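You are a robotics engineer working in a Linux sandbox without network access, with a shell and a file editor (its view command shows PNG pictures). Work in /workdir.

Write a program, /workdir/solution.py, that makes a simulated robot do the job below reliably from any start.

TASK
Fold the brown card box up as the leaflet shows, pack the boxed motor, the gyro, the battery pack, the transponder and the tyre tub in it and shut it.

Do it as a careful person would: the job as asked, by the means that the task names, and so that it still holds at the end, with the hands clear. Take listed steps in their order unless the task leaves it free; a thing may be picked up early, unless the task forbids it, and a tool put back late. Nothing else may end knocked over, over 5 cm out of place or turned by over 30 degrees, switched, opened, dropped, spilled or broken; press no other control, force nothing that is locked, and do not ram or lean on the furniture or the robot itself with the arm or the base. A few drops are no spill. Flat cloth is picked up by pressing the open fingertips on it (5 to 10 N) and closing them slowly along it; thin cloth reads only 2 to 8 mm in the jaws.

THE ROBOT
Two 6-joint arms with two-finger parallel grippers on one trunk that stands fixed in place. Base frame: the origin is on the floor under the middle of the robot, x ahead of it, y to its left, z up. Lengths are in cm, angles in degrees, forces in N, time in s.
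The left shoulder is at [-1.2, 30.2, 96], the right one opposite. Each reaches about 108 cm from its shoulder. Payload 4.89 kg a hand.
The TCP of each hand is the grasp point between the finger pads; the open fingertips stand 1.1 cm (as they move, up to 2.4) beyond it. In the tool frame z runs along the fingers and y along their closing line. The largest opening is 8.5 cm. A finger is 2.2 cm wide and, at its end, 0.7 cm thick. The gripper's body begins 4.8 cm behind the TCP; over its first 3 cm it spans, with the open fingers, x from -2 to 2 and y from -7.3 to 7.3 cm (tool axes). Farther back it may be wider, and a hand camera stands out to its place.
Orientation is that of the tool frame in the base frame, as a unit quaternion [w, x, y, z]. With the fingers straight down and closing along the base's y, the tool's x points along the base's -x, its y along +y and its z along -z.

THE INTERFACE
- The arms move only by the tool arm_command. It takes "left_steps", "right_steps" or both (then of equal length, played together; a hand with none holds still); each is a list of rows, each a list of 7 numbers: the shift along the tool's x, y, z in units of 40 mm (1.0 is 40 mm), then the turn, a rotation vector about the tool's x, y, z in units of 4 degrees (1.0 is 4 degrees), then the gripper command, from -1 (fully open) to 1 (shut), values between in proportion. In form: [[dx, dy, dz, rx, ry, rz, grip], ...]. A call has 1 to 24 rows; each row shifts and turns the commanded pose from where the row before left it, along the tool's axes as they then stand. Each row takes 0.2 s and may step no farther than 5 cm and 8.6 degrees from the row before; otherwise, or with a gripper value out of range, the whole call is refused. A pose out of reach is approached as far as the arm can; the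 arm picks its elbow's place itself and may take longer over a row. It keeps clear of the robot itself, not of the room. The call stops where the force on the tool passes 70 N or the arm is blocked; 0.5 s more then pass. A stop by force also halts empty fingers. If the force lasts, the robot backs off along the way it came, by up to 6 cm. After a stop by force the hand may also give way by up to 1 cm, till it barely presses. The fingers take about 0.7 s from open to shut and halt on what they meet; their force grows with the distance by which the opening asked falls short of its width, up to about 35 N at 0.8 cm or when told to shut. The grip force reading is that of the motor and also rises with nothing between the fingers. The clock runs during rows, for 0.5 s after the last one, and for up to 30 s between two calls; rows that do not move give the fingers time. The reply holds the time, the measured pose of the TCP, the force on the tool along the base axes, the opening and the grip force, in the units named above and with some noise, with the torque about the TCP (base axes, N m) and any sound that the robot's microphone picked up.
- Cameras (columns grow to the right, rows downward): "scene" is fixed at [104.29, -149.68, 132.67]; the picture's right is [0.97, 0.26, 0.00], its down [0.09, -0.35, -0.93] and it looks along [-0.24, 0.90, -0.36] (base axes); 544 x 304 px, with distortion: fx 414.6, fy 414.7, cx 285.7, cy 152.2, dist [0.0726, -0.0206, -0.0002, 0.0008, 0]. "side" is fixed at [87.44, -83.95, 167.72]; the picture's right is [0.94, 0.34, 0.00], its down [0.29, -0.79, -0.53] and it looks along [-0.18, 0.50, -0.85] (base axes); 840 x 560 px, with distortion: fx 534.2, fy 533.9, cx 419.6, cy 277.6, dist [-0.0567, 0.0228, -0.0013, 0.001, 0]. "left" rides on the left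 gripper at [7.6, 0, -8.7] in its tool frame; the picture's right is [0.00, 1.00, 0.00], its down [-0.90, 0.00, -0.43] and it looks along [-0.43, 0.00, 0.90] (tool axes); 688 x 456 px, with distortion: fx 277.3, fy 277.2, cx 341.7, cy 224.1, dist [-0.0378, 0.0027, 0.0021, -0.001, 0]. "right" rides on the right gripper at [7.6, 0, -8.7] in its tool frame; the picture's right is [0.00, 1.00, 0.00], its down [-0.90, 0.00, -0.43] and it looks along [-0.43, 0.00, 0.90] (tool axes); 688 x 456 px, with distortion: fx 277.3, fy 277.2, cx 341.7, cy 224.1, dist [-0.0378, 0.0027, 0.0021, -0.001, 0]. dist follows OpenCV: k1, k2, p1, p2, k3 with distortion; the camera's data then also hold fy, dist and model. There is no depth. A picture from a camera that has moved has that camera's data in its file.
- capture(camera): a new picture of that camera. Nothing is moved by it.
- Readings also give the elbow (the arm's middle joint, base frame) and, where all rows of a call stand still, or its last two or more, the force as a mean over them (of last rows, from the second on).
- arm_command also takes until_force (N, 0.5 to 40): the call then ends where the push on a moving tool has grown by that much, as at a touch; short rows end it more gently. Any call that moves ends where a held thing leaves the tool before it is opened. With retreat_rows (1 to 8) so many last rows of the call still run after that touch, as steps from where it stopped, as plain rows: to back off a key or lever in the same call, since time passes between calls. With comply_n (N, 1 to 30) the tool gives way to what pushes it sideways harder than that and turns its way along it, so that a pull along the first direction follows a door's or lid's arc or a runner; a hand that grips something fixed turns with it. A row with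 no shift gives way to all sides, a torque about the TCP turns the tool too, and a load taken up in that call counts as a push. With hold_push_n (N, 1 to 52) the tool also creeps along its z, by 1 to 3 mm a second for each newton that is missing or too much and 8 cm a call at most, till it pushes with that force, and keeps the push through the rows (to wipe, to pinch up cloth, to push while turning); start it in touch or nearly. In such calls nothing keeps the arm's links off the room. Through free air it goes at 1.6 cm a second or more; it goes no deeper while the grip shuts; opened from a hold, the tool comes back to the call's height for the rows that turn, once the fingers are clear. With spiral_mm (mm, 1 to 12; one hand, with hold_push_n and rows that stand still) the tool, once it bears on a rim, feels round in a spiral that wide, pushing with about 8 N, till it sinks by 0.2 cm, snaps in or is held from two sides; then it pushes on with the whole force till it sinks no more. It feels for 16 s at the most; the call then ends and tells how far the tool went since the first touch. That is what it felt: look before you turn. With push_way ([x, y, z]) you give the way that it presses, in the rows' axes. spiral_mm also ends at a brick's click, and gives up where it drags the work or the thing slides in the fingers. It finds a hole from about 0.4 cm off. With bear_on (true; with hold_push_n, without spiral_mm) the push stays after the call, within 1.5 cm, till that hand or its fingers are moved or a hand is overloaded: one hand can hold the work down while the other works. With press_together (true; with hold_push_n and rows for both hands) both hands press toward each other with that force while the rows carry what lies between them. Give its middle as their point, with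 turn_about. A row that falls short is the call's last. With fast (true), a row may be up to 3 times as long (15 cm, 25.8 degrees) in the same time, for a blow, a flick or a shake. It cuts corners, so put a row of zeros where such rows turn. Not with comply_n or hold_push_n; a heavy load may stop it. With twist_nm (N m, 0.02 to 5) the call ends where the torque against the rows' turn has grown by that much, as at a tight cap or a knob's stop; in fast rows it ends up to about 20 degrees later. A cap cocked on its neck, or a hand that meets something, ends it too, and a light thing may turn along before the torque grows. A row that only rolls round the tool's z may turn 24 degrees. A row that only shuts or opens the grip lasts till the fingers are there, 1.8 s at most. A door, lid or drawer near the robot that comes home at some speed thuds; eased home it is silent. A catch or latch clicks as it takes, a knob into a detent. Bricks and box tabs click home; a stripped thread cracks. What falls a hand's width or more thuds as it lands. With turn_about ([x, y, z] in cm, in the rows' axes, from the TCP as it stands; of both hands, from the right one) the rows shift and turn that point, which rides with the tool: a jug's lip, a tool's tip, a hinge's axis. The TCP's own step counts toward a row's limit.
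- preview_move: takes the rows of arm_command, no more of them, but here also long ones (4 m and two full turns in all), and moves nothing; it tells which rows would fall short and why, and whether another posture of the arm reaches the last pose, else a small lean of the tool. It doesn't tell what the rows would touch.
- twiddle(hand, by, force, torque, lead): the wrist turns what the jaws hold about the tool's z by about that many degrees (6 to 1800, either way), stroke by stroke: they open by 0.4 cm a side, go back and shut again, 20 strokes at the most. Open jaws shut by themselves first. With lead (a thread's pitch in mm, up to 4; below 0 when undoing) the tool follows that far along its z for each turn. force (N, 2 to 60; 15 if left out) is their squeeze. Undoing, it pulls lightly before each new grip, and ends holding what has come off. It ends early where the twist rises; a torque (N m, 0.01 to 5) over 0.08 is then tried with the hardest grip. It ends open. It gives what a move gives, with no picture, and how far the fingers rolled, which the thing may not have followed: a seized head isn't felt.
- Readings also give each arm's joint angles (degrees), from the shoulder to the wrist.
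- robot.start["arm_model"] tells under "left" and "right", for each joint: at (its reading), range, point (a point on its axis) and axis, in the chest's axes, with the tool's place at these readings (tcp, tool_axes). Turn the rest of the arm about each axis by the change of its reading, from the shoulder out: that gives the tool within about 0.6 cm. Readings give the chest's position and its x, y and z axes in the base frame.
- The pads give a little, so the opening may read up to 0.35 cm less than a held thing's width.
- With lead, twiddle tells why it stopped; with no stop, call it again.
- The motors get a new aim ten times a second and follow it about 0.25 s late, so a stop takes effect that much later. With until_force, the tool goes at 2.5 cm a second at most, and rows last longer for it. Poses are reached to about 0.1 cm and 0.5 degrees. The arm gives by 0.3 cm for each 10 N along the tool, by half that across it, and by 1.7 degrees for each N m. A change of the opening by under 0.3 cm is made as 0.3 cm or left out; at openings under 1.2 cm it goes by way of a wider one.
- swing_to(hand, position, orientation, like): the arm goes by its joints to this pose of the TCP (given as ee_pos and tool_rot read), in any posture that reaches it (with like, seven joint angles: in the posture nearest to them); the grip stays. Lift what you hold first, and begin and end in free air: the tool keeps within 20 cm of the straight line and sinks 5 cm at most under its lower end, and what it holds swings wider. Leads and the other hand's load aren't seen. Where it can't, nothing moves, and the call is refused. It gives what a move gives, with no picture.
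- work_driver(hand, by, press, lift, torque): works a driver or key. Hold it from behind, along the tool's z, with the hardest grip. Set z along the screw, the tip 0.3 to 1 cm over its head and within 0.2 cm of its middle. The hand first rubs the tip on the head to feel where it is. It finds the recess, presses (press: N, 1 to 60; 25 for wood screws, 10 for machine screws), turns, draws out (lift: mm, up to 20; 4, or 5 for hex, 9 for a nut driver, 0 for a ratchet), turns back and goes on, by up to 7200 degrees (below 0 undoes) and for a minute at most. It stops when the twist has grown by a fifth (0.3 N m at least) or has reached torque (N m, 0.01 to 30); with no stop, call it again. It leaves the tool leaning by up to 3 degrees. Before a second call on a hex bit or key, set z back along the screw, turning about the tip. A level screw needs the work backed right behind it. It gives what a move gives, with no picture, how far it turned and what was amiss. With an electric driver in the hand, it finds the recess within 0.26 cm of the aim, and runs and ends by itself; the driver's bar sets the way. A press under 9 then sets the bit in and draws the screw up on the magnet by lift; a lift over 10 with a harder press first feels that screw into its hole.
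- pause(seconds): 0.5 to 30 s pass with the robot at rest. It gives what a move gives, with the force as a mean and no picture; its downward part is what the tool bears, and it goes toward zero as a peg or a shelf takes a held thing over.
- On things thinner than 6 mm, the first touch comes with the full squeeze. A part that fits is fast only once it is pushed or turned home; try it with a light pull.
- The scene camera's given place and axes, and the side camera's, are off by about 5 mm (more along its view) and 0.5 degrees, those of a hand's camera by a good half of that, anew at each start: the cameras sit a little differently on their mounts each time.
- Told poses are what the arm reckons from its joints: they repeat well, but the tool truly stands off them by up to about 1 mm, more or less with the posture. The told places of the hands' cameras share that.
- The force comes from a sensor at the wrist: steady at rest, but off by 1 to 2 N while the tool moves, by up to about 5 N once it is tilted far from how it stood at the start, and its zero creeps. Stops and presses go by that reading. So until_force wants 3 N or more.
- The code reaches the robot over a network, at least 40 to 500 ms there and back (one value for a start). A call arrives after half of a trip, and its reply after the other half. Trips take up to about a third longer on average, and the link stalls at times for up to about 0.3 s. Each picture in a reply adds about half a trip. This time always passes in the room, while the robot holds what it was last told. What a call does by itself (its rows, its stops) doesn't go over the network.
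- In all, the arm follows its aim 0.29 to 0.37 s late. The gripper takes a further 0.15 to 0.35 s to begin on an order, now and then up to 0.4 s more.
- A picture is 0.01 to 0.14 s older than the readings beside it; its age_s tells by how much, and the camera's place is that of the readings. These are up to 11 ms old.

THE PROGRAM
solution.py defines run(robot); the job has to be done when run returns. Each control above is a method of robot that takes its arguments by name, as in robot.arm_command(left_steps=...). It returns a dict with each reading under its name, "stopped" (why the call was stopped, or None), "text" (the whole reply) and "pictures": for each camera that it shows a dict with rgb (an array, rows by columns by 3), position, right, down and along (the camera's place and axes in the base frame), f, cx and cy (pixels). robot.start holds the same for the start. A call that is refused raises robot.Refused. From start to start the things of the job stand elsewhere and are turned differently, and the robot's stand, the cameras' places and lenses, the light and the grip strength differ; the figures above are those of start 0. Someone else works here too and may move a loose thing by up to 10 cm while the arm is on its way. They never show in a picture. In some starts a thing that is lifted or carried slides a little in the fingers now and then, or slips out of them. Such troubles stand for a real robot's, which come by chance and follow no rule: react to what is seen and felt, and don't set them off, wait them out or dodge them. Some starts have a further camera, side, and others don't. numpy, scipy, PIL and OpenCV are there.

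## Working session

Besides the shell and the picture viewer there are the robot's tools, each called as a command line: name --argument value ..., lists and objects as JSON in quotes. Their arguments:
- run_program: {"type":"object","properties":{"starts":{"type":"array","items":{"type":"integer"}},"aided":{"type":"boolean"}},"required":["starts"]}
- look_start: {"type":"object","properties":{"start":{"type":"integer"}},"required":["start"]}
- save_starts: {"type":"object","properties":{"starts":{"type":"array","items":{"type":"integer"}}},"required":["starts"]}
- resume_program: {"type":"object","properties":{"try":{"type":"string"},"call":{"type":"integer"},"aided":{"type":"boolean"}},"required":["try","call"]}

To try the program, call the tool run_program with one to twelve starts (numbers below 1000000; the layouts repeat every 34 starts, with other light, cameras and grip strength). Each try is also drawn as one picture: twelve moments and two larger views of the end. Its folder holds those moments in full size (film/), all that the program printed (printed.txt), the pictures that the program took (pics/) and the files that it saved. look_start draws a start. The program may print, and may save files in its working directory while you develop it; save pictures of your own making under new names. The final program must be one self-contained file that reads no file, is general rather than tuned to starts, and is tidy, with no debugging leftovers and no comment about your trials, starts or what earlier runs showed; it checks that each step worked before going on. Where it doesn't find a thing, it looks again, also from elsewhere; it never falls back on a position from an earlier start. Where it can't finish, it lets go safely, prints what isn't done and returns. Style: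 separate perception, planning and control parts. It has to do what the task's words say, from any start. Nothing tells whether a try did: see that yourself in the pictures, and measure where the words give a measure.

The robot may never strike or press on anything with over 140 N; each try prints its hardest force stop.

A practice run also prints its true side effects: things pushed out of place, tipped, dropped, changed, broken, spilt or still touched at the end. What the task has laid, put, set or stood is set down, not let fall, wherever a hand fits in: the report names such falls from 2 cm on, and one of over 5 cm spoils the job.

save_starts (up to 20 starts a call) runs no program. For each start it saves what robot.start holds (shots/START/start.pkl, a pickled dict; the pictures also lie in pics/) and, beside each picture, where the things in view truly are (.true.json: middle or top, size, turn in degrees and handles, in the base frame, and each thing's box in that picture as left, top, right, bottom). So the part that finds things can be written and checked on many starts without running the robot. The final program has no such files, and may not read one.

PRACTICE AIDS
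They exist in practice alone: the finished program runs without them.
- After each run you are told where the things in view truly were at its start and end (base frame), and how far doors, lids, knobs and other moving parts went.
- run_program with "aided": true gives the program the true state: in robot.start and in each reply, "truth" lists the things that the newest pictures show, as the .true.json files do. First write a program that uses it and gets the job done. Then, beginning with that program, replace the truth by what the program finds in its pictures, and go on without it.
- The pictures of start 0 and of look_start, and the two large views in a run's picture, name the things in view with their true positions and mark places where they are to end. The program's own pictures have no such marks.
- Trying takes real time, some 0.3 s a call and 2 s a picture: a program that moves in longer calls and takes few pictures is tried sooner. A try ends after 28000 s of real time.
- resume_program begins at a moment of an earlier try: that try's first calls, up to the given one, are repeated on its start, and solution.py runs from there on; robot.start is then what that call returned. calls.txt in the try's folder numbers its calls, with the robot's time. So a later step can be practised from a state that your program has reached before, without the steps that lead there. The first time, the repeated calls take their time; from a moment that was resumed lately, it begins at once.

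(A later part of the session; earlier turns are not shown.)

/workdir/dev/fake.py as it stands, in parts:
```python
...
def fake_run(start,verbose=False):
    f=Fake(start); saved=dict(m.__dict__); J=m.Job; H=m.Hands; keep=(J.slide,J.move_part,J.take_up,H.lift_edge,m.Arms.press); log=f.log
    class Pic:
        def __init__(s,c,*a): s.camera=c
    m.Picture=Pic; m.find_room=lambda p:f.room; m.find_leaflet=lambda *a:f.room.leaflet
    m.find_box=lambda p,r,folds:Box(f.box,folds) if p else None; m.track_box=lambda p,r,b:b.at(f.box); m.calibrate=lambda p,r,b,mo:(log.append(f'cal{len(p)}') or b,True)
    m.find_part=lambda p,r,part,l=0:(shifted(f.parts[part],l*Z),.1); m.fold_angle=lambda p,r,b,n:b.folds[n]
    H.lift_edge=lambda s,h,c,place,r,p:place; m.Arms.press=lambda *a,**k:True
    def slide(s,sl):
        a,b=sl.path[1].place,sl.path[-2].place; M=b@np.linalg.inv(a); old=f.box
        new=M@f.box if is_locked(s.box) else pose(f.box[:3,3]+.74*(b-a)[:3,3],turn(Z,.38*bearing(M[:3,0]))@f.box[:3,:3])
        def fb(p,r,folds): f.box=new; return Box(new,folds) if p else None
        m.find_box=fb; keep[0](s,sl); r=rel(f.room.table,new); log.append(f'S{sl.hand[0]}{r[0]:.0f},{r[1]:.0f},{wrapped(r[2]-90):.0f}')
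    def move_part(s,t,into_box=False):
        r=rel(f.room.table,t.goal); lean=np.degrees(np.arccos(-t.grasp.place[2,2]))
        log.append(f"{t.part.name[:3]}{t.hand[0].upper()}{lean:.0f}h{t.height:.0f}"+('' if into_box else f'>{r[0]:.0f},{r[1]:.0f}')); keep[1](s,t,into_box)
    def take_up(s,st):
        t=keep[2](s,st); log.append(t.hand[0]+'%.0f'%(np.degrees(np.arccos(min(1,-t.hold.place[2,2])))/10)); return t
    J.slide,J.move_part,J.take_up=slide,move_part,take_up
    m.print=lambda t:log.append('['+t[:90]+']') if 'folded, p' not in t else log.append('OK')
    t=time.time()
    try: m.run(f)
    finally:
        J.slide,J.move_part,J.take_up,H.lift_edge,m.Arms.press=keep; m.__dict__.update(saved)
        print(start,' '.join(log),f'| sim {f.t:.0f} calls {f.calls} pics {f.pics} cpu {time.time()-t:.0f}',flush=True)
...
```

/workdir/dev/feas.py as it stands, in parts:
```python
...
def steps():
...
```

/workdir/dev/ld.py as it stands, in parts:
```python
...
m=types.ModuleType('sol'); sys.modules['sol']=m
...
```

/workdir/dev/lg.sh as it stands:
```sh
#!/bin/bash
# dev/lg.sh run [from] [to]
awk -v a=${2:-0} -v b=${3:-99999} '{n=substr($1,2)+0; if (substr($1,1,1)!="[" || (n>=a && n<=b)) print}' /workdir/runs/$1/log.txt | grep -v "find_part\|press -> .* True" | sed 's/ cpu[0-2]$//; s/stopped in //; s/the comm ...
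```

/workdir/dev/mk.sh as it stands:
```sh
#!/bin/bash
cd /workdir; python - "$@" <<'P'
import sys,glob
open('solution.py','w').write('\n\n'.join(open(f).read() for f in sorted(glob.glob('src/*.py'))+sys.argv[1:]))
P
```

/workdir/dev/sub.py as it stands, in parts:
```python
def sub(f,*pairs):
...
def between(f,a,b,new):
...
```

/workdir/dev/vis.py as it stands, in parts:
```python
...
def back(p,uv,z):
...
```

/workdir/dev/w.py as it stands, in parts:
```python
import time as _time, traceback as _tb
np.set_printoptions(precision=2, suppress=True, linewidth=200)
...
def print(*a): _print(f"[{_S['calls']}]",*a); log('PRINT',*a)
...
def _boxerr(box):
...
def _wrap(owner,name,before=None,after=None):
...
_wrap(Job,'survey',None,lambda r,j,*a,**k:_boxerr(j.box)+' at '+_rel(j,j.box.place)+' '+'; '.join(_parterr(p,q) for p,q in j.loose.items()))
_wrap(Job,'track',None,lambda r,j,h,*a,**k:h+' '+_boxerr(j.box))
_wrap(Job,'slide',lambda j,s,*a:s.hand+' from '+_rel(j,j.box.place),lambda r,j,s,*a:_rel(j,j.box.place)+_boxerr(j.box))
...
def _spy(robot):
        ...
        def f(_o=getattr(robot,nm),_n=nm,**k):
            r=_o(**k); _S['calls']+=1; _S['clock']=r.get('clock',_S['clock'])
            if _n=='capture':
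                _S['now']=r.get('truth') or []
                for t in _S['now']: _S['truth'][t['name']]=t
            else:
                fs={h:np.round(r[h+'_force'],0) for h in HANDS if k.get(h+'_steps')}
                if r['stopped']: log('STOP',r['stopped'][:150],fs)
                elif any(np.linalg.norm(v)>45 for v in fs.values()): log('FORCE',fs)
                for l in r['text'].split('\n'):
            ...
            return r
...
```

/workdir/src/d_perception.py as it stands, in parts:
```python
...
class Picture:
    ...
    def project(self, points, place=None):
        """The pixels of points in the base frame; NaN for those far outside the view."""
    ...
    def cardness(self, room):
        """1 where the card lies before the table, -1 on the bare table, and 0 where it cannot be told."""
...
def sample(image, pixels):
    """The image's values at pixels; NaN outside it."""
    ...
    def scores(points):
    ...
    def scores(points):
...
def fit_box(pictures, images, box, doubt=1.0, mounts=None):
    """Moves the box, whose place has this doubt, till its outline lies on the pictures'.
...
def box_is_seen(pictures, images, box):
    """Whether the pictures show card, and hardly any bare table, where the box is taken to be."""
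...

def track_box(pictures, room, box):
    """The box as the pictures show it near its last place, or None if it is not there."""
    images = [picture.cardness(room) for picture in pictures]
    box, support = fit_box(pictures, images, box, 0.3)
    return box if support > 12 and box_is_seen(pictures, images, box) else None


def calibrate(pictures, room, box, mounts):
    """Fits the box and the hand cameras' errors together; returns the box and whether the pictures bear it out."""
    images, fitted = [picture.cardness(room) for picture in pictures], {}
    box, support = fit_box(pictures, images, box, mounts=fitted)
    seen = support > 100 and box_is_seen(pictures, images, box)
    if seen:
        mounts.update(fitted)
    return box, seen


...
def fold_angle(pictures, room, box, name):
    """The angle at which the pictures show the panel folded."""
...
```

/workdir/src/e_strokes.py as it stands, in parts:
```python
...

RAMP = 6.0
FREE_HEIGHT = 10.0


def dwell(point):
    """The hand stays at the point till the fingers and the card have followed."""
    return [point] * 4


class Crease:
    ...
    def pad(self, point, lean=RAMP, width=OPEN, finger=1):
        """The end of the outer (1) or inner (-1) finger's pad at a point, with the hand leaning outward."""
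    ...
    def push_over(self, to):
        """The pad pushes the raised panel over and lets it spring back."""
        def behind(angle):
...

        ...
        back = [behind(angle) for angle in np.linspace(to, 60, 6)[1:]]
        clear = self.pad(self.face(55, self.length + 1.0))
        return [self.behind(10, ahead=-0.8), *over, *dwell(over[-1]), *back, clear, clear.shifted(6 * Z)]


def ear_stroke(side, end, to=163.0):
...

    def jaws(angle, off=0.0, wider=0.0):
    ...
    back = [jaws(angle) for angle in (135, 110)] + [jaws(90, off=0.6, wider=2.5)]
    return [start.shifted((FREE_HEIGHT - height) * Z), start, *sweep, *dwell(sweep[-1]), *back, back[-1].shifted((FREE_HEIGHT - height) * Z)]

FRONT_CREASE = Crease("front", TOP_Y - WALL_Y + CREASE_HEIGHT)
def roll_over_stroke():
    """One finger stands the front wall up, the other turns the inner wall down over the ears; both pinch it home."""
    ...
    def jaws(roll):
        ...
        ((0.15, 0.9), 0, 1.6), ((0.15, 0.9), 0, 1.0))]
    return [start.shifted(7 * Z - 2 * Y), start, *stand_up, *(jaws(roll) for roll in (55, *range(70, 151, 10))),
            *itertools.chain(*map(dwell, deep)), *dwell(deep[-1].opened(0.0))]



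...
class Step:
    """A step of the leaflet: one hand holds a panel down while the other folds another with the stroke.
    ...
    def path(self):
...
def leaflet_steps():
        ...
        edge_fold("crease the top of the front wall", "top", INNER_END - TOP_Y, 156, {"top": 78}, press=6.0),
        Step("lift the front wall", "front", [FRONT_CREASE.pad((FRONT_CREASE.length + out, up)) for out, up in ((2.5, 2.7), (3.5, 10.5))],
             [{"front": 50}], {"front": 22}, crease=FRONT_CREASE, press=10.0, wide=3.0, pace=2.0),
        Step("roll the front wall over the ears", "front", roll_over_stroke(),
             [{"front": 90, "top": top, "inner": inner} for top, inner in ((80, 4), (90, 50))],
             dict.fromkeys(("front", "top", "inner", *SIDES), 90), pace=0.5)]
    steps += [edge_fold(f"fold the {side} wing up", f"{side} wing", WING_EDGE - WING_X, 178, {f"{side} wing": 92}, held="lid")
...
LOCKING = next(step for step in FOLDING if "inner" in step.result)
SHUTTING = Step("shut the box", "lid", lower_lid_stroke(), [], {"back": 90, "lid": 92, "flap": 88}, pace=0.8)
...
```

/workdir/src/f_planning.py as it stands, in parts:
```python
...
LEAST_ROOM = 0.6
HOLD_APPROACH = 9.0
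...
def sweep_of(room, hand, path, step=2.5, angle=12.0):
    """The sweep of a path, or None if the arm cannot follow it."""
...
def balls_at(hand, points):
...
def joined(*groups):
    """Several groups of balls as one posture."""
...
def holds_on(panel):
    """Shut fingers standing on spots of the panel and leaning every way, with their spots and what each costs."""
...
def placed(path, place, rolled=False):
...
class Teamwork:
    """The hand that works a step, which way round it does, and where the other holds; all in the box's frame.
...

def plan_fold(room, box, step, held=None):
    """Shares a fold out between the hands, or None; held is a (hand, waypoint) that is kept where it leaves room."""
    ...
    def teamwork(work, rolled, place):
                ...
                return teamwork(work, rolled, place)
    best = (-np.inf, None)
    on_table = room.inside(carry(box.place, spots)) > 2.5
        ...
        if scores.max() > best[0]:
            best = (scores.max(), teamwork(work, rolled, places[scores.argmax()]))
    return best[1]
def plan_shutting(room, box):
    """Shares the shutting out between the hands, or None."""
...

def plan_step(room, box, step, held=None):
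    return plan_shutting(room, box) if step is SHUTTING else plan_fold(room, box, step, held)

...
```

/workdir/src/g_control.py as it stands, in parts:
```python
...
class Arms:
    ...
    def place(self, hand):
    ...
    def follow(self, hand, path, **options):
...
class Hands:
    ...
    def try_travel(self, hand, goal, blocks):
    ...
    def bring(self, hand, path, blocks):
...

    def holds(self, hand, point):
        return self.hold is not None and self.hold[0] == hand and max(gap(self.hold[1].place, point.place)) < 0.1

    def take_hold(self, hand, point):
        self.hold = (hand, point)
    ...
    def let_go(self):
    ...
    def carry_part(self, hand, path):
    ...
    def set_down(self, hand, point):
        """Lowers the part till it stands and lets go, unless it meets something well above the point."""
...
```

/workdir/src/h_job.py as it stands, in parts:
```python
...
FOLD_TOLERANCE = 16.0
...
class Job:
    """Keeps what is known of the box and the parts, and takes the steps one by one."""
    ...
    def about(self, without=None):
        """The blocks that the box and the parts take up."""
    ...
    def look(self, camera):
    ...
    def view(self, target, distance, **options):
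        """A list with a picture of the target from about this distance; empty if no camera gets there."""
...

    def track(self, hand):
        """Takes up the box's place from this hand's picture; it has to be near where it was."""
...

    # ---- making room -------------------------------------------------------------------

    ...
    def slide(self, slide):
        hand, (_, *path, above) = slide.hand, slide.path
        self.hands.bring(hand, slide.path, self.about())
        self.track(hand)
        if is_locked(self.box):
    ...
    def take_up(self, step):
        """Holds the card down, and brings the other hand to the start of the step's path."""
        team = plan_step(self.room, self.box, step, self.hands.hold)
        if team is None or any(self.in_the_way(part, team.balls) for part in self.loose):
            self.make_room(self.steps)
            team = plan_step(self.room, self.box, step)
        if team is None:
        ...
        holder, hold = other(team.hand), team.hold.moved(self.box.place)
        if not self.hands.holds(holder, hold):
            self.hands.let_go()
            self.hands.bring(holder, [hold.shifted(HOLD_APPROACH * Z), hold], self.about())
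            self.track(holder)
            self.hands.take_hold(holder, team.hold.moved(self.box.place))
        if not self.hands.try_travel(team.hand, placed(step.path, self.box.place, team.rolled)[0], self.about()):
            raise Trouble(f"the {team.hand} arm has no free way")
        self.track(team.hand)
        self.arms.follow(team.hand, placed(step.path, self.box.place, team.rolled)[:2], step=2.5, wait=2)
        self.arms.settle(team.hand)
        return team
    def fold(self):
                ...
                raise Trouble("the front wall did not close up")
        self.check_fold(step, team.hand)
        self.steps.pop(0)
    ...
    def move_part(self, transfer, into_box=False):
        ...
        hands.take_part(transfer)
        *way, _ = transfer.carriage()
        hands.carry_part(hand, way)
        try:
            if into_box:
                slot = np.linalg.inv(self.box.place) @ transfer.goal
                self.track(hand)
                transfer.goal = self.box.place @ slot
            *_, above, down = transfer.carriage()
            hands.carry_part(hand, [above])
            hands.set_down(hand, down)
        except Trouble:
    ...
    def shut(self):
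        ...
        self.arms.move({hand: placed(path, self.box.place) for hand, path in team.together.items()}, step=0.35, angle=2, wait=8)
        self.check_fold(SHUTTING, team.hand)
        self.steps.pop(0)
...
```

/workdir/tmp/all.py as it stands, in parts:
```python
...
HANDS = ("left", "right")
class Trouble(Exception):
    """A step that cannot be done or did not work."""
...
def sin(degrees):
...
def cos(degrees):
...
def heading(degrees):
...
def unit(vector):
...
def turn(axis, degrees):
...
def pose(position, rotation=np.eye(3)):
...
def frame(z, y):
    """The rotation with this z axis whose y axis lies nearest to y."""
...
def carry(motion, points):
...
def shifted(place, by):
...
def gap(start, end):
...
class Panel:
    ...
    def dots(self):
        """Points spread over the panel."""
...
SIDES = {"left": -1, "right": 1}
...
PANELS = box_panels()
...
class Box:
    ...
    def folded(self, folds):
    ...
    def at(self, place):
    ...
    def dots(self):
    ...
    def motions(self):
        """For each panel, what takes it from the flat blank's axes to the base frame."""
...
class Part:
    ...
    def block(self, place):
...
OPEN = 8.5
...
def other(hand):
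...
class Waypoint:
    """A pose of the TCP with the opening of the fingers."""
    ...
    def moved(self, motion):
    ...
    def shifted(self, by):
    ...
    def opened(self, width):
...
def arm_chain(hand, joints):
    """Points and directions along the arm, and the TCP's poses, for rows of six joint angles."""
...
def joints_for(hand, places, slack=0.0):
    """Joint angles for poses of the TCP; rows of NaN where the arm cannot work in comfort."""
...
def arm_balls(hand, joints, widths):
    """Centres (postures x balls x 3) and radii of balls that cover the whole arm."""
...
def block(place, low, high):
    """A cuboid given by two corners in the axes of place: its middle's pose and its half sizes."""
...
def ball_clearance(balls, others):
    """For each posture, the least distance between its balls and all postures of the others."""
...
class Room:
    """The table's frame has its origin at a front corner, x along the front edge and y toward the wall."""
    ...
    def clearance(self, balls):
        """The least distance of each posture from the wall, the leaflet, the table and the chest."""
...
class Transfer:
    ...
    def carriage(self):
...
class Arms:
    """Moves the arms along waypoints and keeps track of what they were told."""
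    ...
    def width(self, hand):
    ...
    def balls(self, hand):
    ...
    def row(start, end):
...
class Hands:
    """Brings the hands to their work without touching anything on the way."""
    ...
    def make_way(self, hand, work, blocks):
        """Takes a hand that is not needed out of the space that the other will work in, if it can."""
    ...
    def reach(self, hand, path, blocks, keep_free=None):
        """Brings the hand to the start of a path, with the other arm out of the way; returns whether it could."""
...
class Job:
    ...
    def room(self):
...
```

```bash
cd /workdir && cat > tmp/p1.py <<'E'
exec(open('/workdir/dev/sub.py').read())
sub('e_strokes.py','''def dwell(point):
    """The hand stays at the point till the fingers and the card have followed."""
    return [point] * 4''','''def dwell(point, seconds=0.8):
    """The hand stays at the point till the fingers have followed, or a crease has taken its set."""
    return [point] * round(seconds / ROW_TIME)''',
'RAMP = 6.0\n','RAMP = 6.0\nROW_TIME, SETTING_TIME = 0.2, 2.6\n',
'*dwell(over[-1])','*dwell(over[-1], SETTING_TIME)',
'''    return [start.shifted((FREE_HEIGHT - height) * Z), start, *sweep, *dwell(sweep[-1]), *back, back[-1].shifted((FREE_HEIGHT - height) * Z)]''',
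'''    rise = (FREE_HEIGHT - height) * Z
    return [start.shifted(rise), start, *sweep, *dwell(sweep[-1], SETTING_TIME), *back, back[-1].shifted(rise)]''',
'''    return [start.shifted(7 * Z - 2 * Y), start, *stand_up, *(jaws(roll) for roll in (55, *range(70, 151, 10))),
            *itertools.chain(*map(dwell, deep)), *dwell(deep[-1].opened(0.0))]

''','''    return [start, *stand_up, *(jaws(roll) for roll in (55, *range(70, 151, 10))),
            *itertools.chain(*map(dwell, deep)), *dwell(deep[-1].opened(0.0))]
''',
'''        Step("lift the front wall", "front", [FRONT_CREASE.pad((FRONT_CREASE.length + out, up)) for out, up in ((2.5, 2.7), (3.5, 10.5))],
             [{"front": 50}], {"front": 22}, crease=FRONT_CREASE, press=10.0, wide=3.0, pace=2.0),
        Step("roll the front wall over the ears", "front", roll_over_stroke(),
             [{"front": 90, "top": top, "inner": inner} for top, inner in ((80, 4), (90, 50))],
             dict.fromkeys(("front", "top", "inner", *SIDES), 90), pace=0.5)]''',
'''        Step("roll the front wall over the ears", "front", roll_over_stroke(),
             [{"front": front, "top": top, "inner": inner} for front, top, inner in ((50, 78, 0), (90, 80, 4), (90, 90, 50))],
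             dict.fromkeys(("front", "top", "inner", *SIDES), 90), crease=FRONT_CREASE, press=10.0, wide=3.0, pace=0.5)]''')
between('f_planning.py','def plan_fold','    best = (-np.inf, None)','''def plan_fold(room, box, step):
    """Shares a fold out between the hands, or None."""
    works = [(sweep_of(room, hand, placed(step.path, box.place, rolled)), rolled) for hand in HANDS for rolled in (False, True)]
    works = sorted((pair for pair in works if pair[0] and pair[0].room > LEAST_ROOM), key=lambda pair: -pair[0].room)
    blocks = [block for folds in step.passes for block in box.folded(folds).blocks(without=(step.held,))]
    places, spots, costs = holds_on(step.held)
''')
sub('f_planning.py','''            best = (scores.max(), teamwork(work, rolled, places[scores.argmax()]))''',
'''            hold = Waypoint(places[scores.argmax()], 0.0)
            taken = joined(work.balls, balls_at(other(work.hand), [hold.moved(box.place)]))
            best = (scores.max(), Teamwork(work.hand, rolled, hold, taken))''',
'''def plan_step(room, box, step, held=None):
    return plan_shutting(room, box) if step is SHUTTING else plan_fold(room, box, step, held)''',
'''def plan_step(room, box, step):
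    return plan_shutting(room, box) if step is SHUTTING else plan_fold(room, box, step)''')
between('g_control.py','    def holds(self','    def take_hold','')
between('d_perception.py','def track_box','def calibrate','''def track_box(pictures, room, box):
    """The box as the pictures show it near its last place, or None if it is not there."""
    images = [picture.cardness(room) for picture in pictures]
    box, support = fit_box(pictures, images, box, 0.3)
    return box if support > 30 and box_is_seen(pictures, images, box) else None


def has_moved(picture, room, box):
    """Whether the picture gives the lie to the box's place."""
    image = picture.cardness(room)
    seen = sample(image, picture.project(box.dots()))
    fitted, support = fit_box([picture], [image], box, 0.3)
    return (seen < -0.5).sum() > 4 + 0.08 * (seen > 0.5).sum() or (support > 30 and gap(fitted.place, box.place)[0] > 1.1)


''')
between('h_job.py','    def track(self','    # ---- making room','''    def check_place(self, hand):
        if has_moved(self.look(hand), self.room, self.box):
            raise Trouble("the box is not where it was")

    def check_fold(self, step):
        """Sees where the box stands now, and that the panel rests where it should; with a second look if in doubt."""
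        self.box, pictures = self.box.folded(step.result), []
        middle = (self.box.dots().mean(0) + carry(self.box.motions()[step.panel], PANELS[step.panel].dots).mean(0)) / 2
        for distance in (35.0, 30.0):
            pictures += self.view(middle, distance, wide=self.box.place[:3, 1], unlike=[self.arms.place(each.camera) for each in pictures])
            box = track_box(pictures, self.room, self.box)
            angle = fold_angle(pictures, self.room, box or self.box, step.panel)
            if box and abs(angle - step.result[step.panel]) < min(FOLD_TOLERANCE, 0.45 * step.result[step.panel]):
                self.box = box
                return
        self.box = self.box.folded({step.panel: angle})
        raise Trouble(f"the {step.panel} stands at {angle:.0f} degrees" if box else "the box is not where it was")

''')
sub('h_job.py','''        self.hands.bring(hand, slide.path, self.about())
        self.track(hand)''','''        self.hands.bring(hand, slide.path, self.about())
        self.check_place(hand)''',
'plan_step(self.room, self.box, step, self.hands.hold)','plan_step(self.room, self.box, step)',
'''        if not self.hands.holds(holder, hold):
            self.hands.let_go()
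            self.hands.bring(holder, [hold.shifted(HOLD_APPROACH * Z), hold], self.about())
            self.track(holder)
            self.hands.take_hold(holder, team.hold.moved(self.box.place))
        if not self.hands.try_travel(team.hand, placed(step.path, self.box.place, team.rolled)[0], self.about()):
            raise Trouble(f"the {team.hand} arm has no free way")
        self.track(team.hand)
        self.arms.follow(team.hand, placed(step.path, self.box.place, team.rolled)[:2], step=2.5, wait=2)
''','''        opening = placed(step.path[:2], self.box.place, team.rolled)
        self.hands.bring(holder, [hold.shifted(HOLD_APPROACH * Z), hold], self.about())
        self.check_place(holder)
        self.hands.take_hold(holder, hold)
        if not self.hands.try_travel(team.hand, opening[0], self.about()):
            raise Trouble(f"the {team.hand} arm has no free way")
        self.check_place(team.hand)
        self.arms.follow(team.hand, opening, step=2.5, wait=2)
''','self.check_fold(step, team.hand)','self.check_fold(step)','self.check_fold(SHUTTING, team.hand)','self.check_fold(SHUTTING)',
'''            if into_box:
                slot = np.linalg.inv(self.box.place) @ transfer.goal
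                self.track(hand)
                transfer.goal = self.box.place @ slot
            *_, above, down = transfer.carriage()
            hands.carry_part(hand, [above])
            hands.set_down(hand, down)''','''            if into_box:
                self.check_place(hand)
            hands.set_down(hand, down)''','*way, _ = transfer.carriage()','*way, down = transfer.carriage()')
sub('../dev/w.py',"_wrap(Job,'track',None,lambda r,j,h,*a,**k:h+' '+_boxerr(j.box))","_wrap(Job,'check_place',None,lambda r,j,h,*a,**k:h+' '+_boxerr(j.box))\n_wrap(Job,'check_fold',None,lambda r,j,*a,**k:_boxerr(j.box))",
"                for t in _S['now']: _S['truth'][t['name']]=t","                for t in _S['now']: _S['truth'][t['name']]=t\n                open('truth.jsonl','a').write(_json.dumps([_S['calls'],_S['now']])+'\\n')",
"import time as _time,","import json as _json, time as _time,")
sub('../dev/fake.py',"m.track_box=lambda p,r,b:b.at(f.box);","m.track_box=lambda p,r,b:b.at(f.box); m.has_moved=lambda *a:False;")
E
python tmp/p1.py; cat > dev/e1.py <<'E'
_fold=Job.fold
def _f(s):
    if s.steps[0] is LOCKING: raise SystemError('stop here')
    _fold(s)
Job.fold=_f
E
dev/mk.sh dev/w.py dev/e1.py; python dev/fake.py "[0]"
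```

```text
0 cal4 tyrL0h5>7,5 Sr53,15,0 Sr51,14,1 cal4 r3 r4 r2 r2 r2 r3 r3 r4 r3 l4 l3 l2 gyrR15h8 batR15h8 traR0h13 boxR30h8 tyrR0h13 l3 OK | sim 968 calls 299 pics 66 cpu 34
```

run_program --starts '[0,4,20]' --aided true

```text
start 0: the program ran to its end; ended at 721 s after 278 calls; force stops 0; side effects: none; picture: runs/044_start0/film.png
truly, at the start (base frame, cm): brown card box middle [80.3, -33.7, 74.1], turned 41.0 degrees; boxed motor middle [106.7, -54.8, 75.2], turned 19.0 degrees; brown card box inside top [80.2, -33.6, 74.3], turned 41.0 degrees; gyro middle [102.7, -35.6, 75.0], turned 107.0 degrees; battery pack middle [97.3, -52.7, 75.2], turned 117.0 degrees; transponder middle [43.2, 2.0, 75.0], turned 131.0 degrees; tyre tub middle [45.0, -9.5, 75.1], turned 168.0 degrees; brown card box lid flap middle [61.7, -12.1, 74.1], turned to 0.0 degrees (shut 90.0, open 0.0); brown card box lid middle [67.6, -19.0, 74.1], turned to 0.0 degrees (shut 90.0, open 0.0); brown card box right lid wing middle [75.9, -11.5, 74.1], turned to 0.0 degrees (shut 90.0, open 0.0); brown card box left lid wing middle [59.0, -26.0, 74.1], turned to 0.0 degrees (shut 90.0, open 0.0); card box leaflet middle [89.8, -9.1, 88.5], turned -45.0 degrees; brown card box back wall middle [73.8, -26.1, 74.1], turned to -0.0 degrees (shut 90.0, open 0.0); brown card box left back ear middle [64.6, -34.1, 74.1], turned to 0.0 degrees (shut 90.0, open 0.0); brown card box right back ear middle [83.1, -18.2, 74.1], turned to 0.0 degrees (shut 90.0, open 0.0); brown card box left side middle [71.0, -41.7, 74.1], turned to 0.0 degrees (shut 90.0, open 0.0)
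truly, at the end (base frame, cm): brown card box middle [71.1, -30.1, 74.1], turned 46.0 degrees; boxed motor middle [106.7, -54.8, 75.2], turned 19.0 degrees; brown card box inside top [71.0, -30.0, 74.3], turned 46.0 degrees; gyro middle [102.7, -35.6, 75.0], turned 107.0 degrees; battery pack middle [97.3, -52.7, 75.2], turned 117.0 degrees; transponder middle [43.2, 2.0, 75.0], turned 131.0 degrees; tyre tub middle [34.0, -5.0, 75.1], turned 169.0 degrees; brown card box left side middle [64.2, -37.2, 76.7], turned to 84.3 degrees (shut 90.0, open 0.0); brown card box left back ear middle [56.4, -31.6, 76.5], turned to -30.7 degrees (shut 90.0, open 0.0); brown card box back wall middle [64.0, -23.2, 74.1], turned to -0.0 degrees (shut 90.0, open 0.0); brown card box left front ear middle [71.2, -40.0, 77.0], turned to 93.5 degrees (shut 90.0, open 0.0); brown card box right front ear middle [85.9, -28.8, 76.5], turned to -28.3 degrees (shut 90.0, open 0.0); brown card box right side middle [78.1, -23.0, 76.7], turned to 83.2 degrees (shut 90.0, open 0.0); card box leaflet middle [89.8, -9.1, 88.5], turned -45.0 degrees; brown card box front wall middle [78.3, -37.1, 74.2], turned to 0.0 degrees (shut 90.0, open 0.0); brown card box right back ear middle [72.2, -15.4, 76.5], turned to -28.3 degrees (shut 90.0, open 0.0)
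truly, parts that move: brown card box lid flap turns from 90 (shut) to 0 (open) degrees: 0 at the start, 0 to 0 on the way, -0 at the end; brown card box lid turns from 90 (shut) to 0 (open) degrees: 0 at the start, -0.1 to 0 on the way, 0 at the end; brown card box right lid wing turns from 90 (shut) to 0 (open) degrees: 0 at the start, 0 to 0 on the way, 0 at the end; brown card box left lid wing turns from 90 (shut) to 0 (open) degrees: 0 at the start, 0 to 0.1 on the way, 0.1 at the end; brown card box back wall turns from 90 (shut) to 0 (open) degrees: -0 at the start, -0 to 0.2 on the way, -0 at the end; brown card box left back ear turns from 90 (shut) to 0 (open) degrees: 0 at the start, -43.6 to 0.3 on the way, -30.7 at the end; brown card box right back ear turns from 90 (shut) to 0 (open) degrees: 0 at the start, -43.4 to 0.3 on the way, -28.3 at the end; brown card box left side turns from 90 (shut) to 0 (open) degrees: 0 at the start, 0 to 148.3 on the way, 84.3 at the end
[116] Mishap: the box is not where it was.
[160] Mishap: the box is not where it was.
[188] Mishap: the box is not where it was.
[219] Mishap: the box is not where it was.
[247] Mishap: the box is not where it was.
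[275] Mishap: the box is not where it was.
[278] Stopped: no success in 5 tries. Not done: turn the right front ear in; turn the left back ear in; turn the right back ear in; crease the top of the front wall; roll the front wall over the ears; fold the left wing up; fold the right wing up; fold the flap up; raise the lid; pack the boxed motor; pack the gyro; pack the battery pack; pack the transponder; pack the tyre tub; shut the box.

start 4: the program ran to its end; ended at 739 s after 267 calls; force stops 0; side effects: none; picture: runs/044_start4/film.png
truly, at the start (base frame, cm): brown card box middle [75.1, 33.1, 74.1], turned 99.0 degrees; boxed motor middle [94.5, 22.4, 75.2], turned 107.0 degrees; brown card box inside top [74.9, 33.1, 74.3], turned 99.0 degrees; gyro middle [104.6, 30.8, 75.0], turned -155.0 degrees; battery pack middle [108.6, 56.4, 75.2], turned -29.0 degrees; transponder middle [36.6, 42.4, 75.0], turned 0.0 degrees; tyre tub middle [35.2, 32.6, 75.1], turned -156.0 degrees; brown card box right lid wing middle [53.9, 41.2, 74.1], turned to 0.0 degrees (shut 90.0, open 0.0); brown card box lid flap middle [47.0, 28.9, 74.1], turned to 0.0 degrees (shut 90.0, open 0.0); card box leaflet middle [70.0, 57.0, 88.5], turned 0.0 degrees; brown card box right back ear middle [63.5, 43.7, 74.1], turned to 0.0 degrees (shut 90.0, open 0.0); brown card box lid middle [55.9, 30.3, 74.1], turned to 0.0 degrees (shut 90.0, open 0.0); brown card box left lid wing middle [57.2, 19.2, 74.1], turned to 0.0 degrees (shut 90.0, open 0.0); brown card box left back ear middle [67.1, 19.6, 74.1], turned to 0.0 degrees (shut 90.0, open 0.0); brown card box back wall middle [65.2, 31.7, 74.1], turned to -0.0 degrees (shut 90.0, open 0.0)
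truly, at the end (base frame, cm): brown card box middle [64.6, 23.2, 74.1], turned 98.0 degrees; boxed motor middle [94.5, 22.4, 75.2], turned 107.0 degrees; brown card box inside top [64.4, 23.2, 74.3], turned 98.0 degrees; gyro middle [104.6, 30.8, 75.0], turned -155.0 degrees; battery pack middle [108.6, 56.4, 75.2], turned -29.0 degrees; transponder middle [36.6, 42.4, 75.0], turned 0.0 degrees; tyre tub middle [29.0, 34.2, 75.1], turned -156.0 degrees; brown card box right back ear middle [56.8, 29.2, 76.9], turned to 92.9 degrees (shut 90.0, open 0.0); brown card box left back ear middle [58.7, 15.3, 77.0], turned to 92.8 degrees (shut 90.0, open 0.0); brown card box back wall middle [54.7, 21.9, 74.1], turned to -0.0 degrees (shut 90.0, open 0.0); brown card box right side middle [63.2, 33.0, 76.7], turned to 85.3 degrees (shut 90.0, open 0.0); brown card box left side middle [65.9, 13.4, 76.7], turned to 84.0 degrees (shut 90.0, open 0.0); brown card box right front ear middle [70.5, 31.0, 76.9], turned to 92.9 degrees (shut 90.0, open 0.0); brown card box left front ear middle [72.4, 17.2, 77.0], turned to 93.0 degrees (shut 90.0, open 0.0); brown card box inner wall middle [80.1, 25.4, 74.2], turned to -0.0 degrees (shut 90.0, open 0.0); brown card box wall top middle [77.3, 25.0, 74.2], turned to -0.0 degrees (shut 90.0, open 0.0)
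truly, parts that move: brown card box right lid wing turns from 90 (shut) to 0 (open) degrees: 0 at the start, 0 to 0.1 on the way, 0.1 at the end; brown card box lid flap turns from 90 (shut) to 0 (open) degrees: 0 at the start, 0 to 0 on the way, -0 at the end; brown card box right back ear turns from 90 (shut) to 0 (open) degrees: 0 at the start, -48.9 to 164.6 on the way, 92.9 at the end; brown card box lid turns from 90 (shut) to 0 (open) degrees: 0 at the start, -0.1 to 0 on the way, 0 at the end; brown card box left lid wing turns from 90 (shut) to 0 (open) degrees: 0 at the start, 0 to 0 on the way, 0 at the end; brown card box left back ear turns from 90 (shut) to 0 (open) degrees: 0 at the start, -30.5 to 163.3 on the way, 92.8 at the end; brown card box back wall turns from 90 (shut) to 0 (open) degrees: -0 at the start, -0 to 0.2 on the way, -0 at the end; brown card box inner wall turns from 90 (shut) to 0 (open) degrees: -0 at the start, -0 to -0 on the way, -0 at the end
[198] Mishap: the box is not where it was.
[214] Mishap: the box is not where it was.
[230] Mishap: the box is not where it was.
[247] Mishap: the box is not where it was.
[264] Mishap: the box is not where it was.
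[267] Stopped: no success in 5 tries. Not done: crease the top of the front wall; roll the front wall over the ears; fold the left wing up; fold the right wing up; fold the flap up; raise the lid; pack the boxed motor; pack the gyro; pack the battery pack; pack the transponder; pack the tyre tub; shut the box.

start 20: the program ran to its end; ended at 318 s after 111 calls; force stops 0; side effects: none; picture: runs/044_start20/film.png
truly, at the start (base frame, cm): brown card box middle [74.8, -27.6, 74.1], turned -135.0 degrees; boxed motor middle [111.5, -31.9, 75.2], turned 161.0 degrees; brown card box inside top [74.9, -27.7, 74.3], turned -135.0 degrees; gyro middle [103.0, -57.4, 75.0], turned -35.0 degrees; battery pack middle [111.4, -44.3, 75.2], turned 177.0 degrees; transponder middle [44.2, -3.4, 75.0], turned 112.0 degrees; tyre tub middle [55.9, -12.4, 75.1], turned -160.0 degrees; brown card box left front ear middle [76.2, -11.9, 74.1], turned to -0.0 degrees (shut 90.0, open 0.0); brown card box inner wall middle [63.6, -16.6, 74.1], turned to -0.0 degrees (shut 90.0, open 0.0); card box leaflet middle [89.7, -11.2, 88.5], turned -40.0 degrees; brown card box right side middle [66.2, -36.3, 74.1], turned to 0.0 degrees (shut 90.0, open 0.0); brown card box wall top middle [65.6, -18.6, 74.1], turned to -0.0 degrees (shut 90.0, open 0.0); brown card box right back ear middle [73.3, -43.2, 74.1], turned to 0.0 degrees (shut 90.0, open 0.0); brown card box front wall middle [67.7, -20.6, 74.1], turned to -0.0 degrees (shut 90.0, open 0.0); brown card box right front ear middle [59.1, -29.3, 74.1], turned to -0.0 degrees (shut 90.0, open 0.0); brown card box right lid wing middle [81.0, -49.4, 74.1], turned to 0.0 degrees (shut 90.0, open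 0.0)
truly, at the end (base frame, cm): brown card box middle [53.1, -18.8, 74.1], turned -134.0 degrees; boxed motor middle [111.5, -31.9, 75.2], turned 161.0 degrees; brown card box inside top [53.2, -18.9, 74.3], turned -134.0 degrees; gyro middle [103.0, -57.4, 75.0], turned -35.0 degrees; battery pack middle [111.4, -44.3, 75.2], turned 177.0 degrees; transponder middle [46.4, 7.7, 75.0], turned 110.0 degrees; tyre tub middle [61.9, 6.5, 75.1], turned -160.0 degrees; brown card box right side middle [44.6, -27.5, 74.2], turned to 0.4 degrees (shut 90.0, open 0.0); brown card box front wall middle [45.9, -11.8, 74.2], turned to 0.0 degrees (shut 90.0, open 0.0); brown card box right front ear middle [37.4, -20.5, 74.2], turned to 0.2 degrees (shut 90.0, open 0.0); brown card box back wall middle [60.2, -25.8, 74.1], turned to 0.0 degrees (shut 90.0, open 0.0); brown card box wall top middle [43.9, -9.8, 74.2], turned to 0.1 degrees (shut 90.0, open 0.0); brown card box right back ear middle [51.7, -34.5, 74.2], turned to 0.3 degrees (shut 90.0, open 0.0); brown card box left side middle [60.0, -11.7, 76.7], turned to 83.4 degrees (shut 90.0, open 0.0); brown card box inner wall middle [41.8, -7.8, 74.2], turned to 0.0 degrees (shut 90.0, open 0.0); brown card box left front ear middle [54.1, -3.9, 76.5], turned to -28.7 degrees (shut 90.0, open 0.0)
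truly, parts that move: brown card box left front ear turns from 90 (shut) to 0 (open) degrees: -0 at the start, -44.3 to 0.2 on the way, -28.7 at the end; brown card box inner wall turns from 90 (shut) to 0 (open) degrees: -0 at the start, -0 to -0 on the way, 0 at the end; brown card box right side turns from 90 (shut) to 0 (open) degrees: 0 at the start, 0 to 0.4 on the way, 0.4 at the end; brown card box wall top turns from 90 (shut) to 0 (open) degrees: -0 at the start, -0 to 0.1 on the way, 0.1 at the end; brown card box right back ear turns from 90 (shut) to 0 (open) degrees: 0 at the start, 0 to 0.3 on the way, 0.3 at the end; brown card box front wall turns from 90 (shut) to 0 (open) degrees: -0 at the start, -0 to -0 on the way, 0 at the end; brown card box right front ear turns from 90 (shut) to 0 (open) degrees: -0 at the start, -0 to 0.2 on the way, 0.2 at the end; brown card box right lid wing turns from 90 (shut) to 0 (open) degrees: 0 at the start, 0 to 0.1 on the way, 0.1 at the end
[21] Mishap: the fingers did not close on the tyre tub.
[110] Mishap: a pose was out of reach.
[111] Stopped: a pose was out of reach. Not done: fold the left side up; fold the right side up; turn the left front ear in; turn the right front ear in; turn the left back ear in; turn the right back ear in; crease the top of the front wall; roll the front wall over the ears; fold the left wing up; fold the right wing up; fold the flap up; raise the lid; pack the boxed motor; pack the gyro; pack the battery pack; pack the transponder; pack the tyre tub; shut the box.
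```

```bash
cd /workdir; W=170 dev/lg.sh 044_start0 45 190 | grep -v "take_up\|survey"; echo; W=170 dev/lg.sh 044_start4 50 200| grep -v "take_up\|survey";  echo; W=250 dev/lg.sh 044_start20 5 25;  W=250 dev/lg.sh 044_start20 95; grep "tyre tub" runs/044_start20/log.txt | head -8 | cut -c1-150
```

```text
[51 144s] calibrate -> n4 True boxerr [0.13 0.07] -0.3{left: (([-0.  , -0.31, -0.56]), ([0.11, 0.06, 0.05])), right: (([ 0.25, -0.15,  0.29]), ([-0.12, -0.05, -0.19]))}
[51 144s] settle_in -> boxerr [0.13 0.07] -0.3 cpu27
[54 153s] check_place -> left boxerr [0.13 0.07] -0.3
[62 171s] check_place -> right boxerr [ 0.2 -0. ] -0.3
[72 191s] lift_edge -> felt [0.25 0.  ]
[81 222s] fold_angle -> left 84.0 n1 truth {left side: 84, back wall: 0, left back ear: -31, right side: 0, front wall: 0, right back ear: 0, left front ear: -31, lid: 0,
[81 222s] check_fold -> boxerr [-0.04  0.18] 0.7
[84 232s] check_place -> left boxerr [-0.04  0.18] 0.7
[92 249s] check_place -> right boxerr [-0.04  0.03] 0.7
[102 269s] lift_edge -> felt [-0.15  0.  ]
[111 301s] fold_angle -> right 82.0 n1 truth {right side: 83, right back ear: -28, right front ear: -28, back wall: 0, right lid wing: 0, front wall: 0, left side: 84, li
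[114 312s] fold_angle -> right 82.0 n2 truth {left back ear: -31, left side: 84, back wall: 0, left front ear: -31, left lid wing: 0, lid: 0, right side: 83, front wall: 
[114 312s] check_fold -> boxerr [-0.22  0.13] 0.4
[116 318s] check_place TROUBLE the box is not where it was
[116 318s] PRINT Mishap: the box is not where it was.
[127 344s] check_place -> left boxerr [-0.08 -0.14] 0.0
[135 362s] check_place -> right boxerr [-0.01 -0.22] 0.0
[146 396s] fold_angle -> left front ear 92.0 n1 truth {right side: 83, left front ear: 94, left side: 84, right back ear: -28, right front ear: -28, back wall: 0, front w
[149 406s] fold_angle -> left front ear 96.0 n2 truth {left side: 84, left front ear: 94, left back ear: -31, front wall: 0, wall top: 0, back wall: 0, inner wall: 0, lef
[149 406s] check_fold -> boxerr [-0.3   0.04] 0.3
[153 419s] check_place -> left boxerr [-0.3   0.04] 0.3
[160 433s] check_place TROUBLE the box is not where it was
[160 433s] PRINT Mishap: the box is not where it was.
[181 490s] check_place -> left boxerr [-0.04  0.03] -0.2
[188 503s] check_place TROUBLE the box is not where it was
[188 503s] PRINT Mishap: the box is not where it was.

[56 171s] check_place -> right boxerr [-0.04 -0.02] -0.3
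[66 193s] lift_edge -> felt [0.08 0.  ]
[76 228s] fold_angle -> left 80.0 n1 truth {left side: 83, left back ear: -28, left front ear: -28, back wall: 0, front wall: 0, left lid wing: 0, wall top: 0, lid: 0, in
[76 228s] check_fold -> boxerr [-0.19  0.07] -0.3
[79 239s] check_place -> right boxerr [-0.19  0.07] -0.3
[86 254s] check_place -> left boxerr [-0.09  0.06] -0.3
[96 276s] lift_edge -> felt [-0.14  0.  ]
[105 309s] fold_angle -> right 84.0 n1 truth {right side: 85, right back ear: -32, right front ear: -32, back wall: 0, front wall: 0, left side: 83, wall top: 0, right li
[108 317s] fold_angle -> right 84.0 n2 truth {left side: 83, left back ear: -28, left front ear: -28, back wall: 0, left lid wing: 0, front wall: 0, right side: 85, lid: 
[108 317s] check_fold -> boxerr [-0.14  0.1 ] -0.1
[110 321s] check_place -> left boxerr [-0.14  0.1 ] -0.1
[117 340s] check_place -> right boxerr [-0.16 -0.  ] -0.1
[128 376s] fold_angle -> left front ear 92.0 n1 truth {right side: 85, left front ear: 93, right front ear: -32, left side: 84, front wall: 0, right back ear: -32, wall t
[128 376s] check_fold -> boxerr [-0.16  0.16] -0.0
[131 385s] check_place -> right boxerr [-0.16  0.16] -0.0
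[137 398s] check_place -> left boxerr [-0.08  0.05] -0.0
[148 434s] fold_angle -> right front ear 94.0 n1 truth {left front ear: 93, left side: 84, right front ear: 93, right side: 85, left back ear: -28, front wall: 0, back wa
[148 434s] check_fold -> boxerr [-0.14  0.09] -0.1
[151 447s] check_place -> left boxerr [-0.14  0.09] -0.1
[157 460s] check_place -> right boxerr [-0.15 -0.01] -0.1
[168 495s] fold_angle -> left back ear 94.0 n1 truth {left back ear: 93, right side: 85, right back ear: -32, right front ear: 93, back wall: 0, left side: 84, left front
[168 495s] check_fold -> boxerr [-0.16  0.18] 0.0
[171 504s] check_place -> right boxerr [-0.16  0.18] 0.0
[177 518s] check_place -> left boxerr [-0.07  0.07] 0.0
[188 553s] fold_angle -> right back ear 92.0 n1 truth {left back ear: 93, right back ear: 93, left side: 84, back wall: 0, right side: 85, left front ear: 93, right front
[188 553s] check_fold -> boxerr [-0.11  0.08] -0.1
[191 563s] check_place -> right boxerr [-0.11  0.08] -0.1
[198 578s] check_place TROUBLE the box is not where it was
[198 578s] PRINT Mishap: the box is not where it was.

[5 14s] calibrate -> n4 True boxerr [0.23 0.16] -0.4{left: (([-0.09,  0.03, -0.64]), ([-0.01, -0.01, -0.07])), right: (([0.15, 0.23, 0.48]), ([ 0.  , -0.07,  0.07]))}
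[5 14s] survey -> boxerr [0.23 0.16] -0.4 at (52.0,18.3,-90) boxed motor err [-0.23 -0.4 ] 3; gyro err [ 0.24 -0.11] 19; battery pack err [-0.16 -0.4 ] -5; transponder err [-0.14 -0.1 ] 1; tyre tub err [ 0.01 -0.29] -29 cpu4
[5 14s] plan_place -> 13 steps (30.0,9.0,-90) cpu12
[5 14s] move_part ======== transponder left lean 0 h5.0 (13.4,13.6,156) > (7.0,23.0,156) {}
[10 50s] grip -> left 0.0 got 2.77
[13 58s] STOP row 8 (left hand): the force on the tool changed by as much as was asked; {left: ([ 0., -1.,  1.])}
[14 60s] grip -> left 3.8 got 3.85
[16 62s] move_part -> transponder err [-0.03 -0.19] -1
[16 62s] move_part ======== tyre tub left lean 0 h5.0 (27.8,15.6,94) > (19.0,33.0,94) {}
[21 80s] grip -> left 0.0 got 0.0
[21 80s] move_part TROUBLE the fingers did not close on the tyre tub
[21 80s] settle_in TROUBLE the fingers did not close on the tyre tub
[21 80s] PRINT Mishap: the fingers did not close on the tyre tub.
[95 270s] take_up -> right rolled False hold [ 5.65 -1.12  2.95] lean 32
[103 288s] lift_edge -> felt [0.25 0.  ]
[110 317s] TXT right hand out of reach, approached as far as the arm can: row 21 (row 21: the arm would meet the other arm; short by 0.5 cm and 0.0 degrees)
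[110 317s] check_fold TROUBLE a pose was out of reach
[110 317s] PRINT Mishap: a pose was out of reach.
[111 318s] TXT left hand out of reach, approached as far as the arm can: row 1 (row 1: the arm would meet the other arm; short by 0.9 cm and 0.0 degrees)
[111 318s] PRINT Stopped: a pose was out of reach. Not done: fold the left side up; fold the right side up; turn the left front ear in; turn the right front ear in; turn the left back ear in; turn the right back ear in; crease the top of the front wa
[111 318s] END cpu 43.343163328
[5 14s] find_part -> left tyre tub err [ 0.2  -0.25] 68 doubt 0.37 cpu0
[5 14s] find_part -> right tyre tub err [ 0.01 -0.29] -29 doubt 0.25 cpu0
[5 14s] survey -> boxerr [0.23 0.16] -0.4 at (52.0,18.3,-90) boxed motor err [-0.23 -0.4 ] 3; gyro err [ 0.24 -0.11] 19; battery pack err [-0.16 -0.4 
[16 62s] move_part ======== tyre tub left lean 0 h5.0 (27.8,15.6,94) > (19.0,33.0,94) {}
[19 72s] find_part -> left tyre tub err [-0.19 -0.24] 71 doubt 0.12 cpu0
[21 80s] move_part TROUBLE the fingers did not close on the tyre tub
[21 80s] settle_in TROUBLE the fingers did not close on the tyre tub
[21 80s] PRINT Mishap: the fingers did not close on the tyre tub.
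```

```bash
cd /workdir && cat > dev/e2.py <<'E'
import json
def run(robot):
    arms=Arms(robot); room=Room(pose(74*Z,turn(Z,-45))@pose([20,15,0]),pose(74*Z,turn(Z,-45))@pose([70,49.8,0])); hands=Hands(arms,room)
    rng=np.random.default_rng(1); out=open('probe.jsonl','w'); slab=[block(room.table,(0,0,0),(100,50,6))]
    def sample(hand,n,low=8):
        P=[]
        for _ in range(n):
            lean,way=rng.uniform(0,60),rng.uniform(0,360); p=carry(room.table,(rng.uniform(10,75),rng.uniform(-8,30),rng.uniform(low,32)))
            P.append(pose(p,frame(-Z*cos(lean)-heading(way)*sin(lean),heading(rng.uniform(0,360)))))
        P=np.array(P); j=joints_for(hand,P,slack=-4); ok=np.isfinite(j[:,0]); P,j=P[ok],j[ok]
        ok=room.clearance(arm_balls(hand,j,OPEN))>3; return P[ok],j[ok]
    shown=0
    for it in range(26):
        still=HANDS[it%2]; mover=other(still)
        P,j=sample(still,60,12)
        try:
            hands.make_way(mover,arms.balls(still),slab)
            for p in P[:8]:
                w=Waypoint(p,[OPEN,0.][it//2%2])
                if hands.make_way(mover,joined(balls_at(still,[w]),arms.balls(still)),slab) and hands.reach(still,[w],slab): break
        except Trouble as e: print('T',e); break
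        ob=arms.balls(still); sj=arms.readings[f'{still}_joint angles']
        P,j=sample(mover,2500); c=ball_clearance(arm_balls(mover,j,arms.aim[mover].width),ob); n=0
        for p in P[(c>-3)&(c<-.5)]:
            if n>=30: break
            for _ in range(10):
                d=unit(rng.normal(size=3)+.5*Z); line=[shifted(p,d*s) for s in np.linspace(12,0,21)]; jj=joints_for(mover,line)
                if np.isfinite(jj).all() and ball_clearance(arm_balls(mover,jj[:1],OPEN),ob)[0]>7: break
            else: continue
            W=[Waypoint(q,arms.aim[mover].width) for q in line]; a=Waypoint(arms.place(mover),W[0].width)
            mid=[Waypoint(q,a.width) for q in arm_chain(mover,np.linspace(joints_for(mover,[a.place],slack=10)[0],jj[0],4)[1:3])[-1]]
            path=[a,*mid,*W]
            try: r=robot.preview_move(**{f'{mover}_steps':[arms.row(*l) for l in zip(path,path[1:])]})
            except robot.Refused as e:
                continue
            n+=1
            out.write(json.dumps(dict(still=still,sj=list(map(float,sj)),sw=arms.width(still),mw=a.width,j=jj.tolist(),text=r['text'][:700]))+'\n'); out.flush()
E
dev/mk.sh dev/e2.py
```

```text
(no output)
```

run_program --starts '[0]' --aided true

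```text
start 0: the program ran to its end; ended at 411 s after 796 calls; force stops 0; side effects: none; picture: runs/045_start0/film.png
truly, at the start (base frame, cm): brown card box middle [80.3, -33.7, 74.1], turned 41.0 degrees; boxed motor middle [106.7, -54.8, 75.2], turned 19.0 degrees; brown card box inside top [80.2, -33.6, 74.3], turned 41.0 degrees; gyro middle [102.7, -35.6, 75.0], turned 107.0 degrees; battery pack middle [97.3, -52.7, 75.2], turned 117.0 degrees; transponder middle [43.2, 2.0, 75.0], turned 131.0 degrees; tyre tub middle [45.0, -9.5, 75.1], turned 168.0 degrees; brown card box lid flap middle [61.7, -12.1, 74.1], turned to 0.0 degrees (shut 90.0, open 0.0); brown card box lid middle [67.6, -19.0, 74.1], turned to 0.0 degrees (shut 90.0, open 0.0); brown card box right lid wing middle [75.9, -11.5, 74.1], turned to 0.0 degrees (shut 90.0, open 0.0); brown card box left lid wing middle [59.0, -26.0, 74.1], turned to 0.0 degrees (shut 90.0, open 0.0); card box leaflet middle [89.8, -9.1, 88.5], turned -45.0 degrees; brown card box back wall middle [73.8, -26.1, 74.1], turned to -0.0 degrees (shut 90.0, open 0.0); brown card box left back ear middle [64.6, -34.1, 74.1], turned to 0.0 degrees (shut 90.0, open 0.0); brown card box right back ear middle [83.1, -18.2, 74.1], turned to 0.0 degrees (shut 90.0, open 0.0); brown card box left side middle [71.0, -41.7, 74.1], turned to 0.0 degrees (shut 90.0, open 0.0)
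truly, at the end (base frame, cm): brown card box middle [80.3, -33.7, 74.1], turned 41.0 degrees; boxed motor middle [106.7, -54.8, 75.2], turned 19.0 degrees; brown card box inside top [80.2, -33.6, 74.3], turned 41.0 degrees; gyro middle [102.7, -35.6, 75.0], turned 107.0 degrees; battery pack middle [97.3, -52.7, 75.2], turned 117.0 degrees; transponder middle [43.2, 2.0, 75.0], turned 131.0 degrees; tyre tub middle [45.0, -9.5, 75.1], turned 168.0 degrees; brown card box lid flap middle [61.7, -12.1, 74.1], turned to 0.0 degrees (shut 90.0, open 0.0); brown card box right lid wing middle [75.9, -11.5, 74.1], turned to 0.0 degrees (shut 90.0, open 0.0); brown card box lid middle [67.6, -19.0, 74.1], turned to 0.0 degrees (shut 90.0, open 0.0); card box leaflet middle [89.8, -9.1, 88.5], turned -45.0 degrees; brown card box left lid wing middle [59.0, -26.0, 74.1], turned to 0.0 degrees (shut 90.0, open 0.0); brown card box right back ear middle [83.1, -18.2, 74.1], turned to 0.0 degrees (shut 90.0, open 0.0); brown card box back wall middle [73.8, -26.1, 74.1], turned to -0.0 degrees (shut 90.0, open 0.0); brown card box left back ear middle [64.6, -34.1, 74.1], turned to 0.0 degrees (shut 90.0, open 0.0); brown card box right side middle [89.5, -25.7, 74.1], turned to 0.0 degrees (shut 90.0, open 0.0)
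truly, parts that move: brown card box lid flap turns from 90 (shut) to 0 (open) degrees: 0 at the start, 0 to 0 on the way, 0 at the end; brown card box lid turns from 90 (shut) to 0 (open) degrees: 0 at the start, 0 to 0 on the way, 0 at the end; brown card box right lid wing turns from 90 (shut) to 0 (open) degrees: 0 at the start, 0 to 0 on the way, 0 at the end; brown card box left lid wing turns from 90 (shut) to 0 (open) degrees: 0 at the start, 0 to 0 on the way, 0 at the end; brown card box back wall turns from 90 (shut) to 0 (open) degrees: -0 at the start, -0 to -0 on the way, -0 at the end; brown card box left back ear turns from 90 (shut) to 0 (open) degrees: 0 at the start, 0 to 0 on the way, 0 at the end; brown card box right back ear turns from 90 (shut) to 0 (open) degrees: 0 at the start, 0 to 0 on the way, 0 at the end; brown card box left side turns from 90 (shut) to 0 (open) degrees: 0 at the start, 0 to 0 on the way, 0 at the end
```

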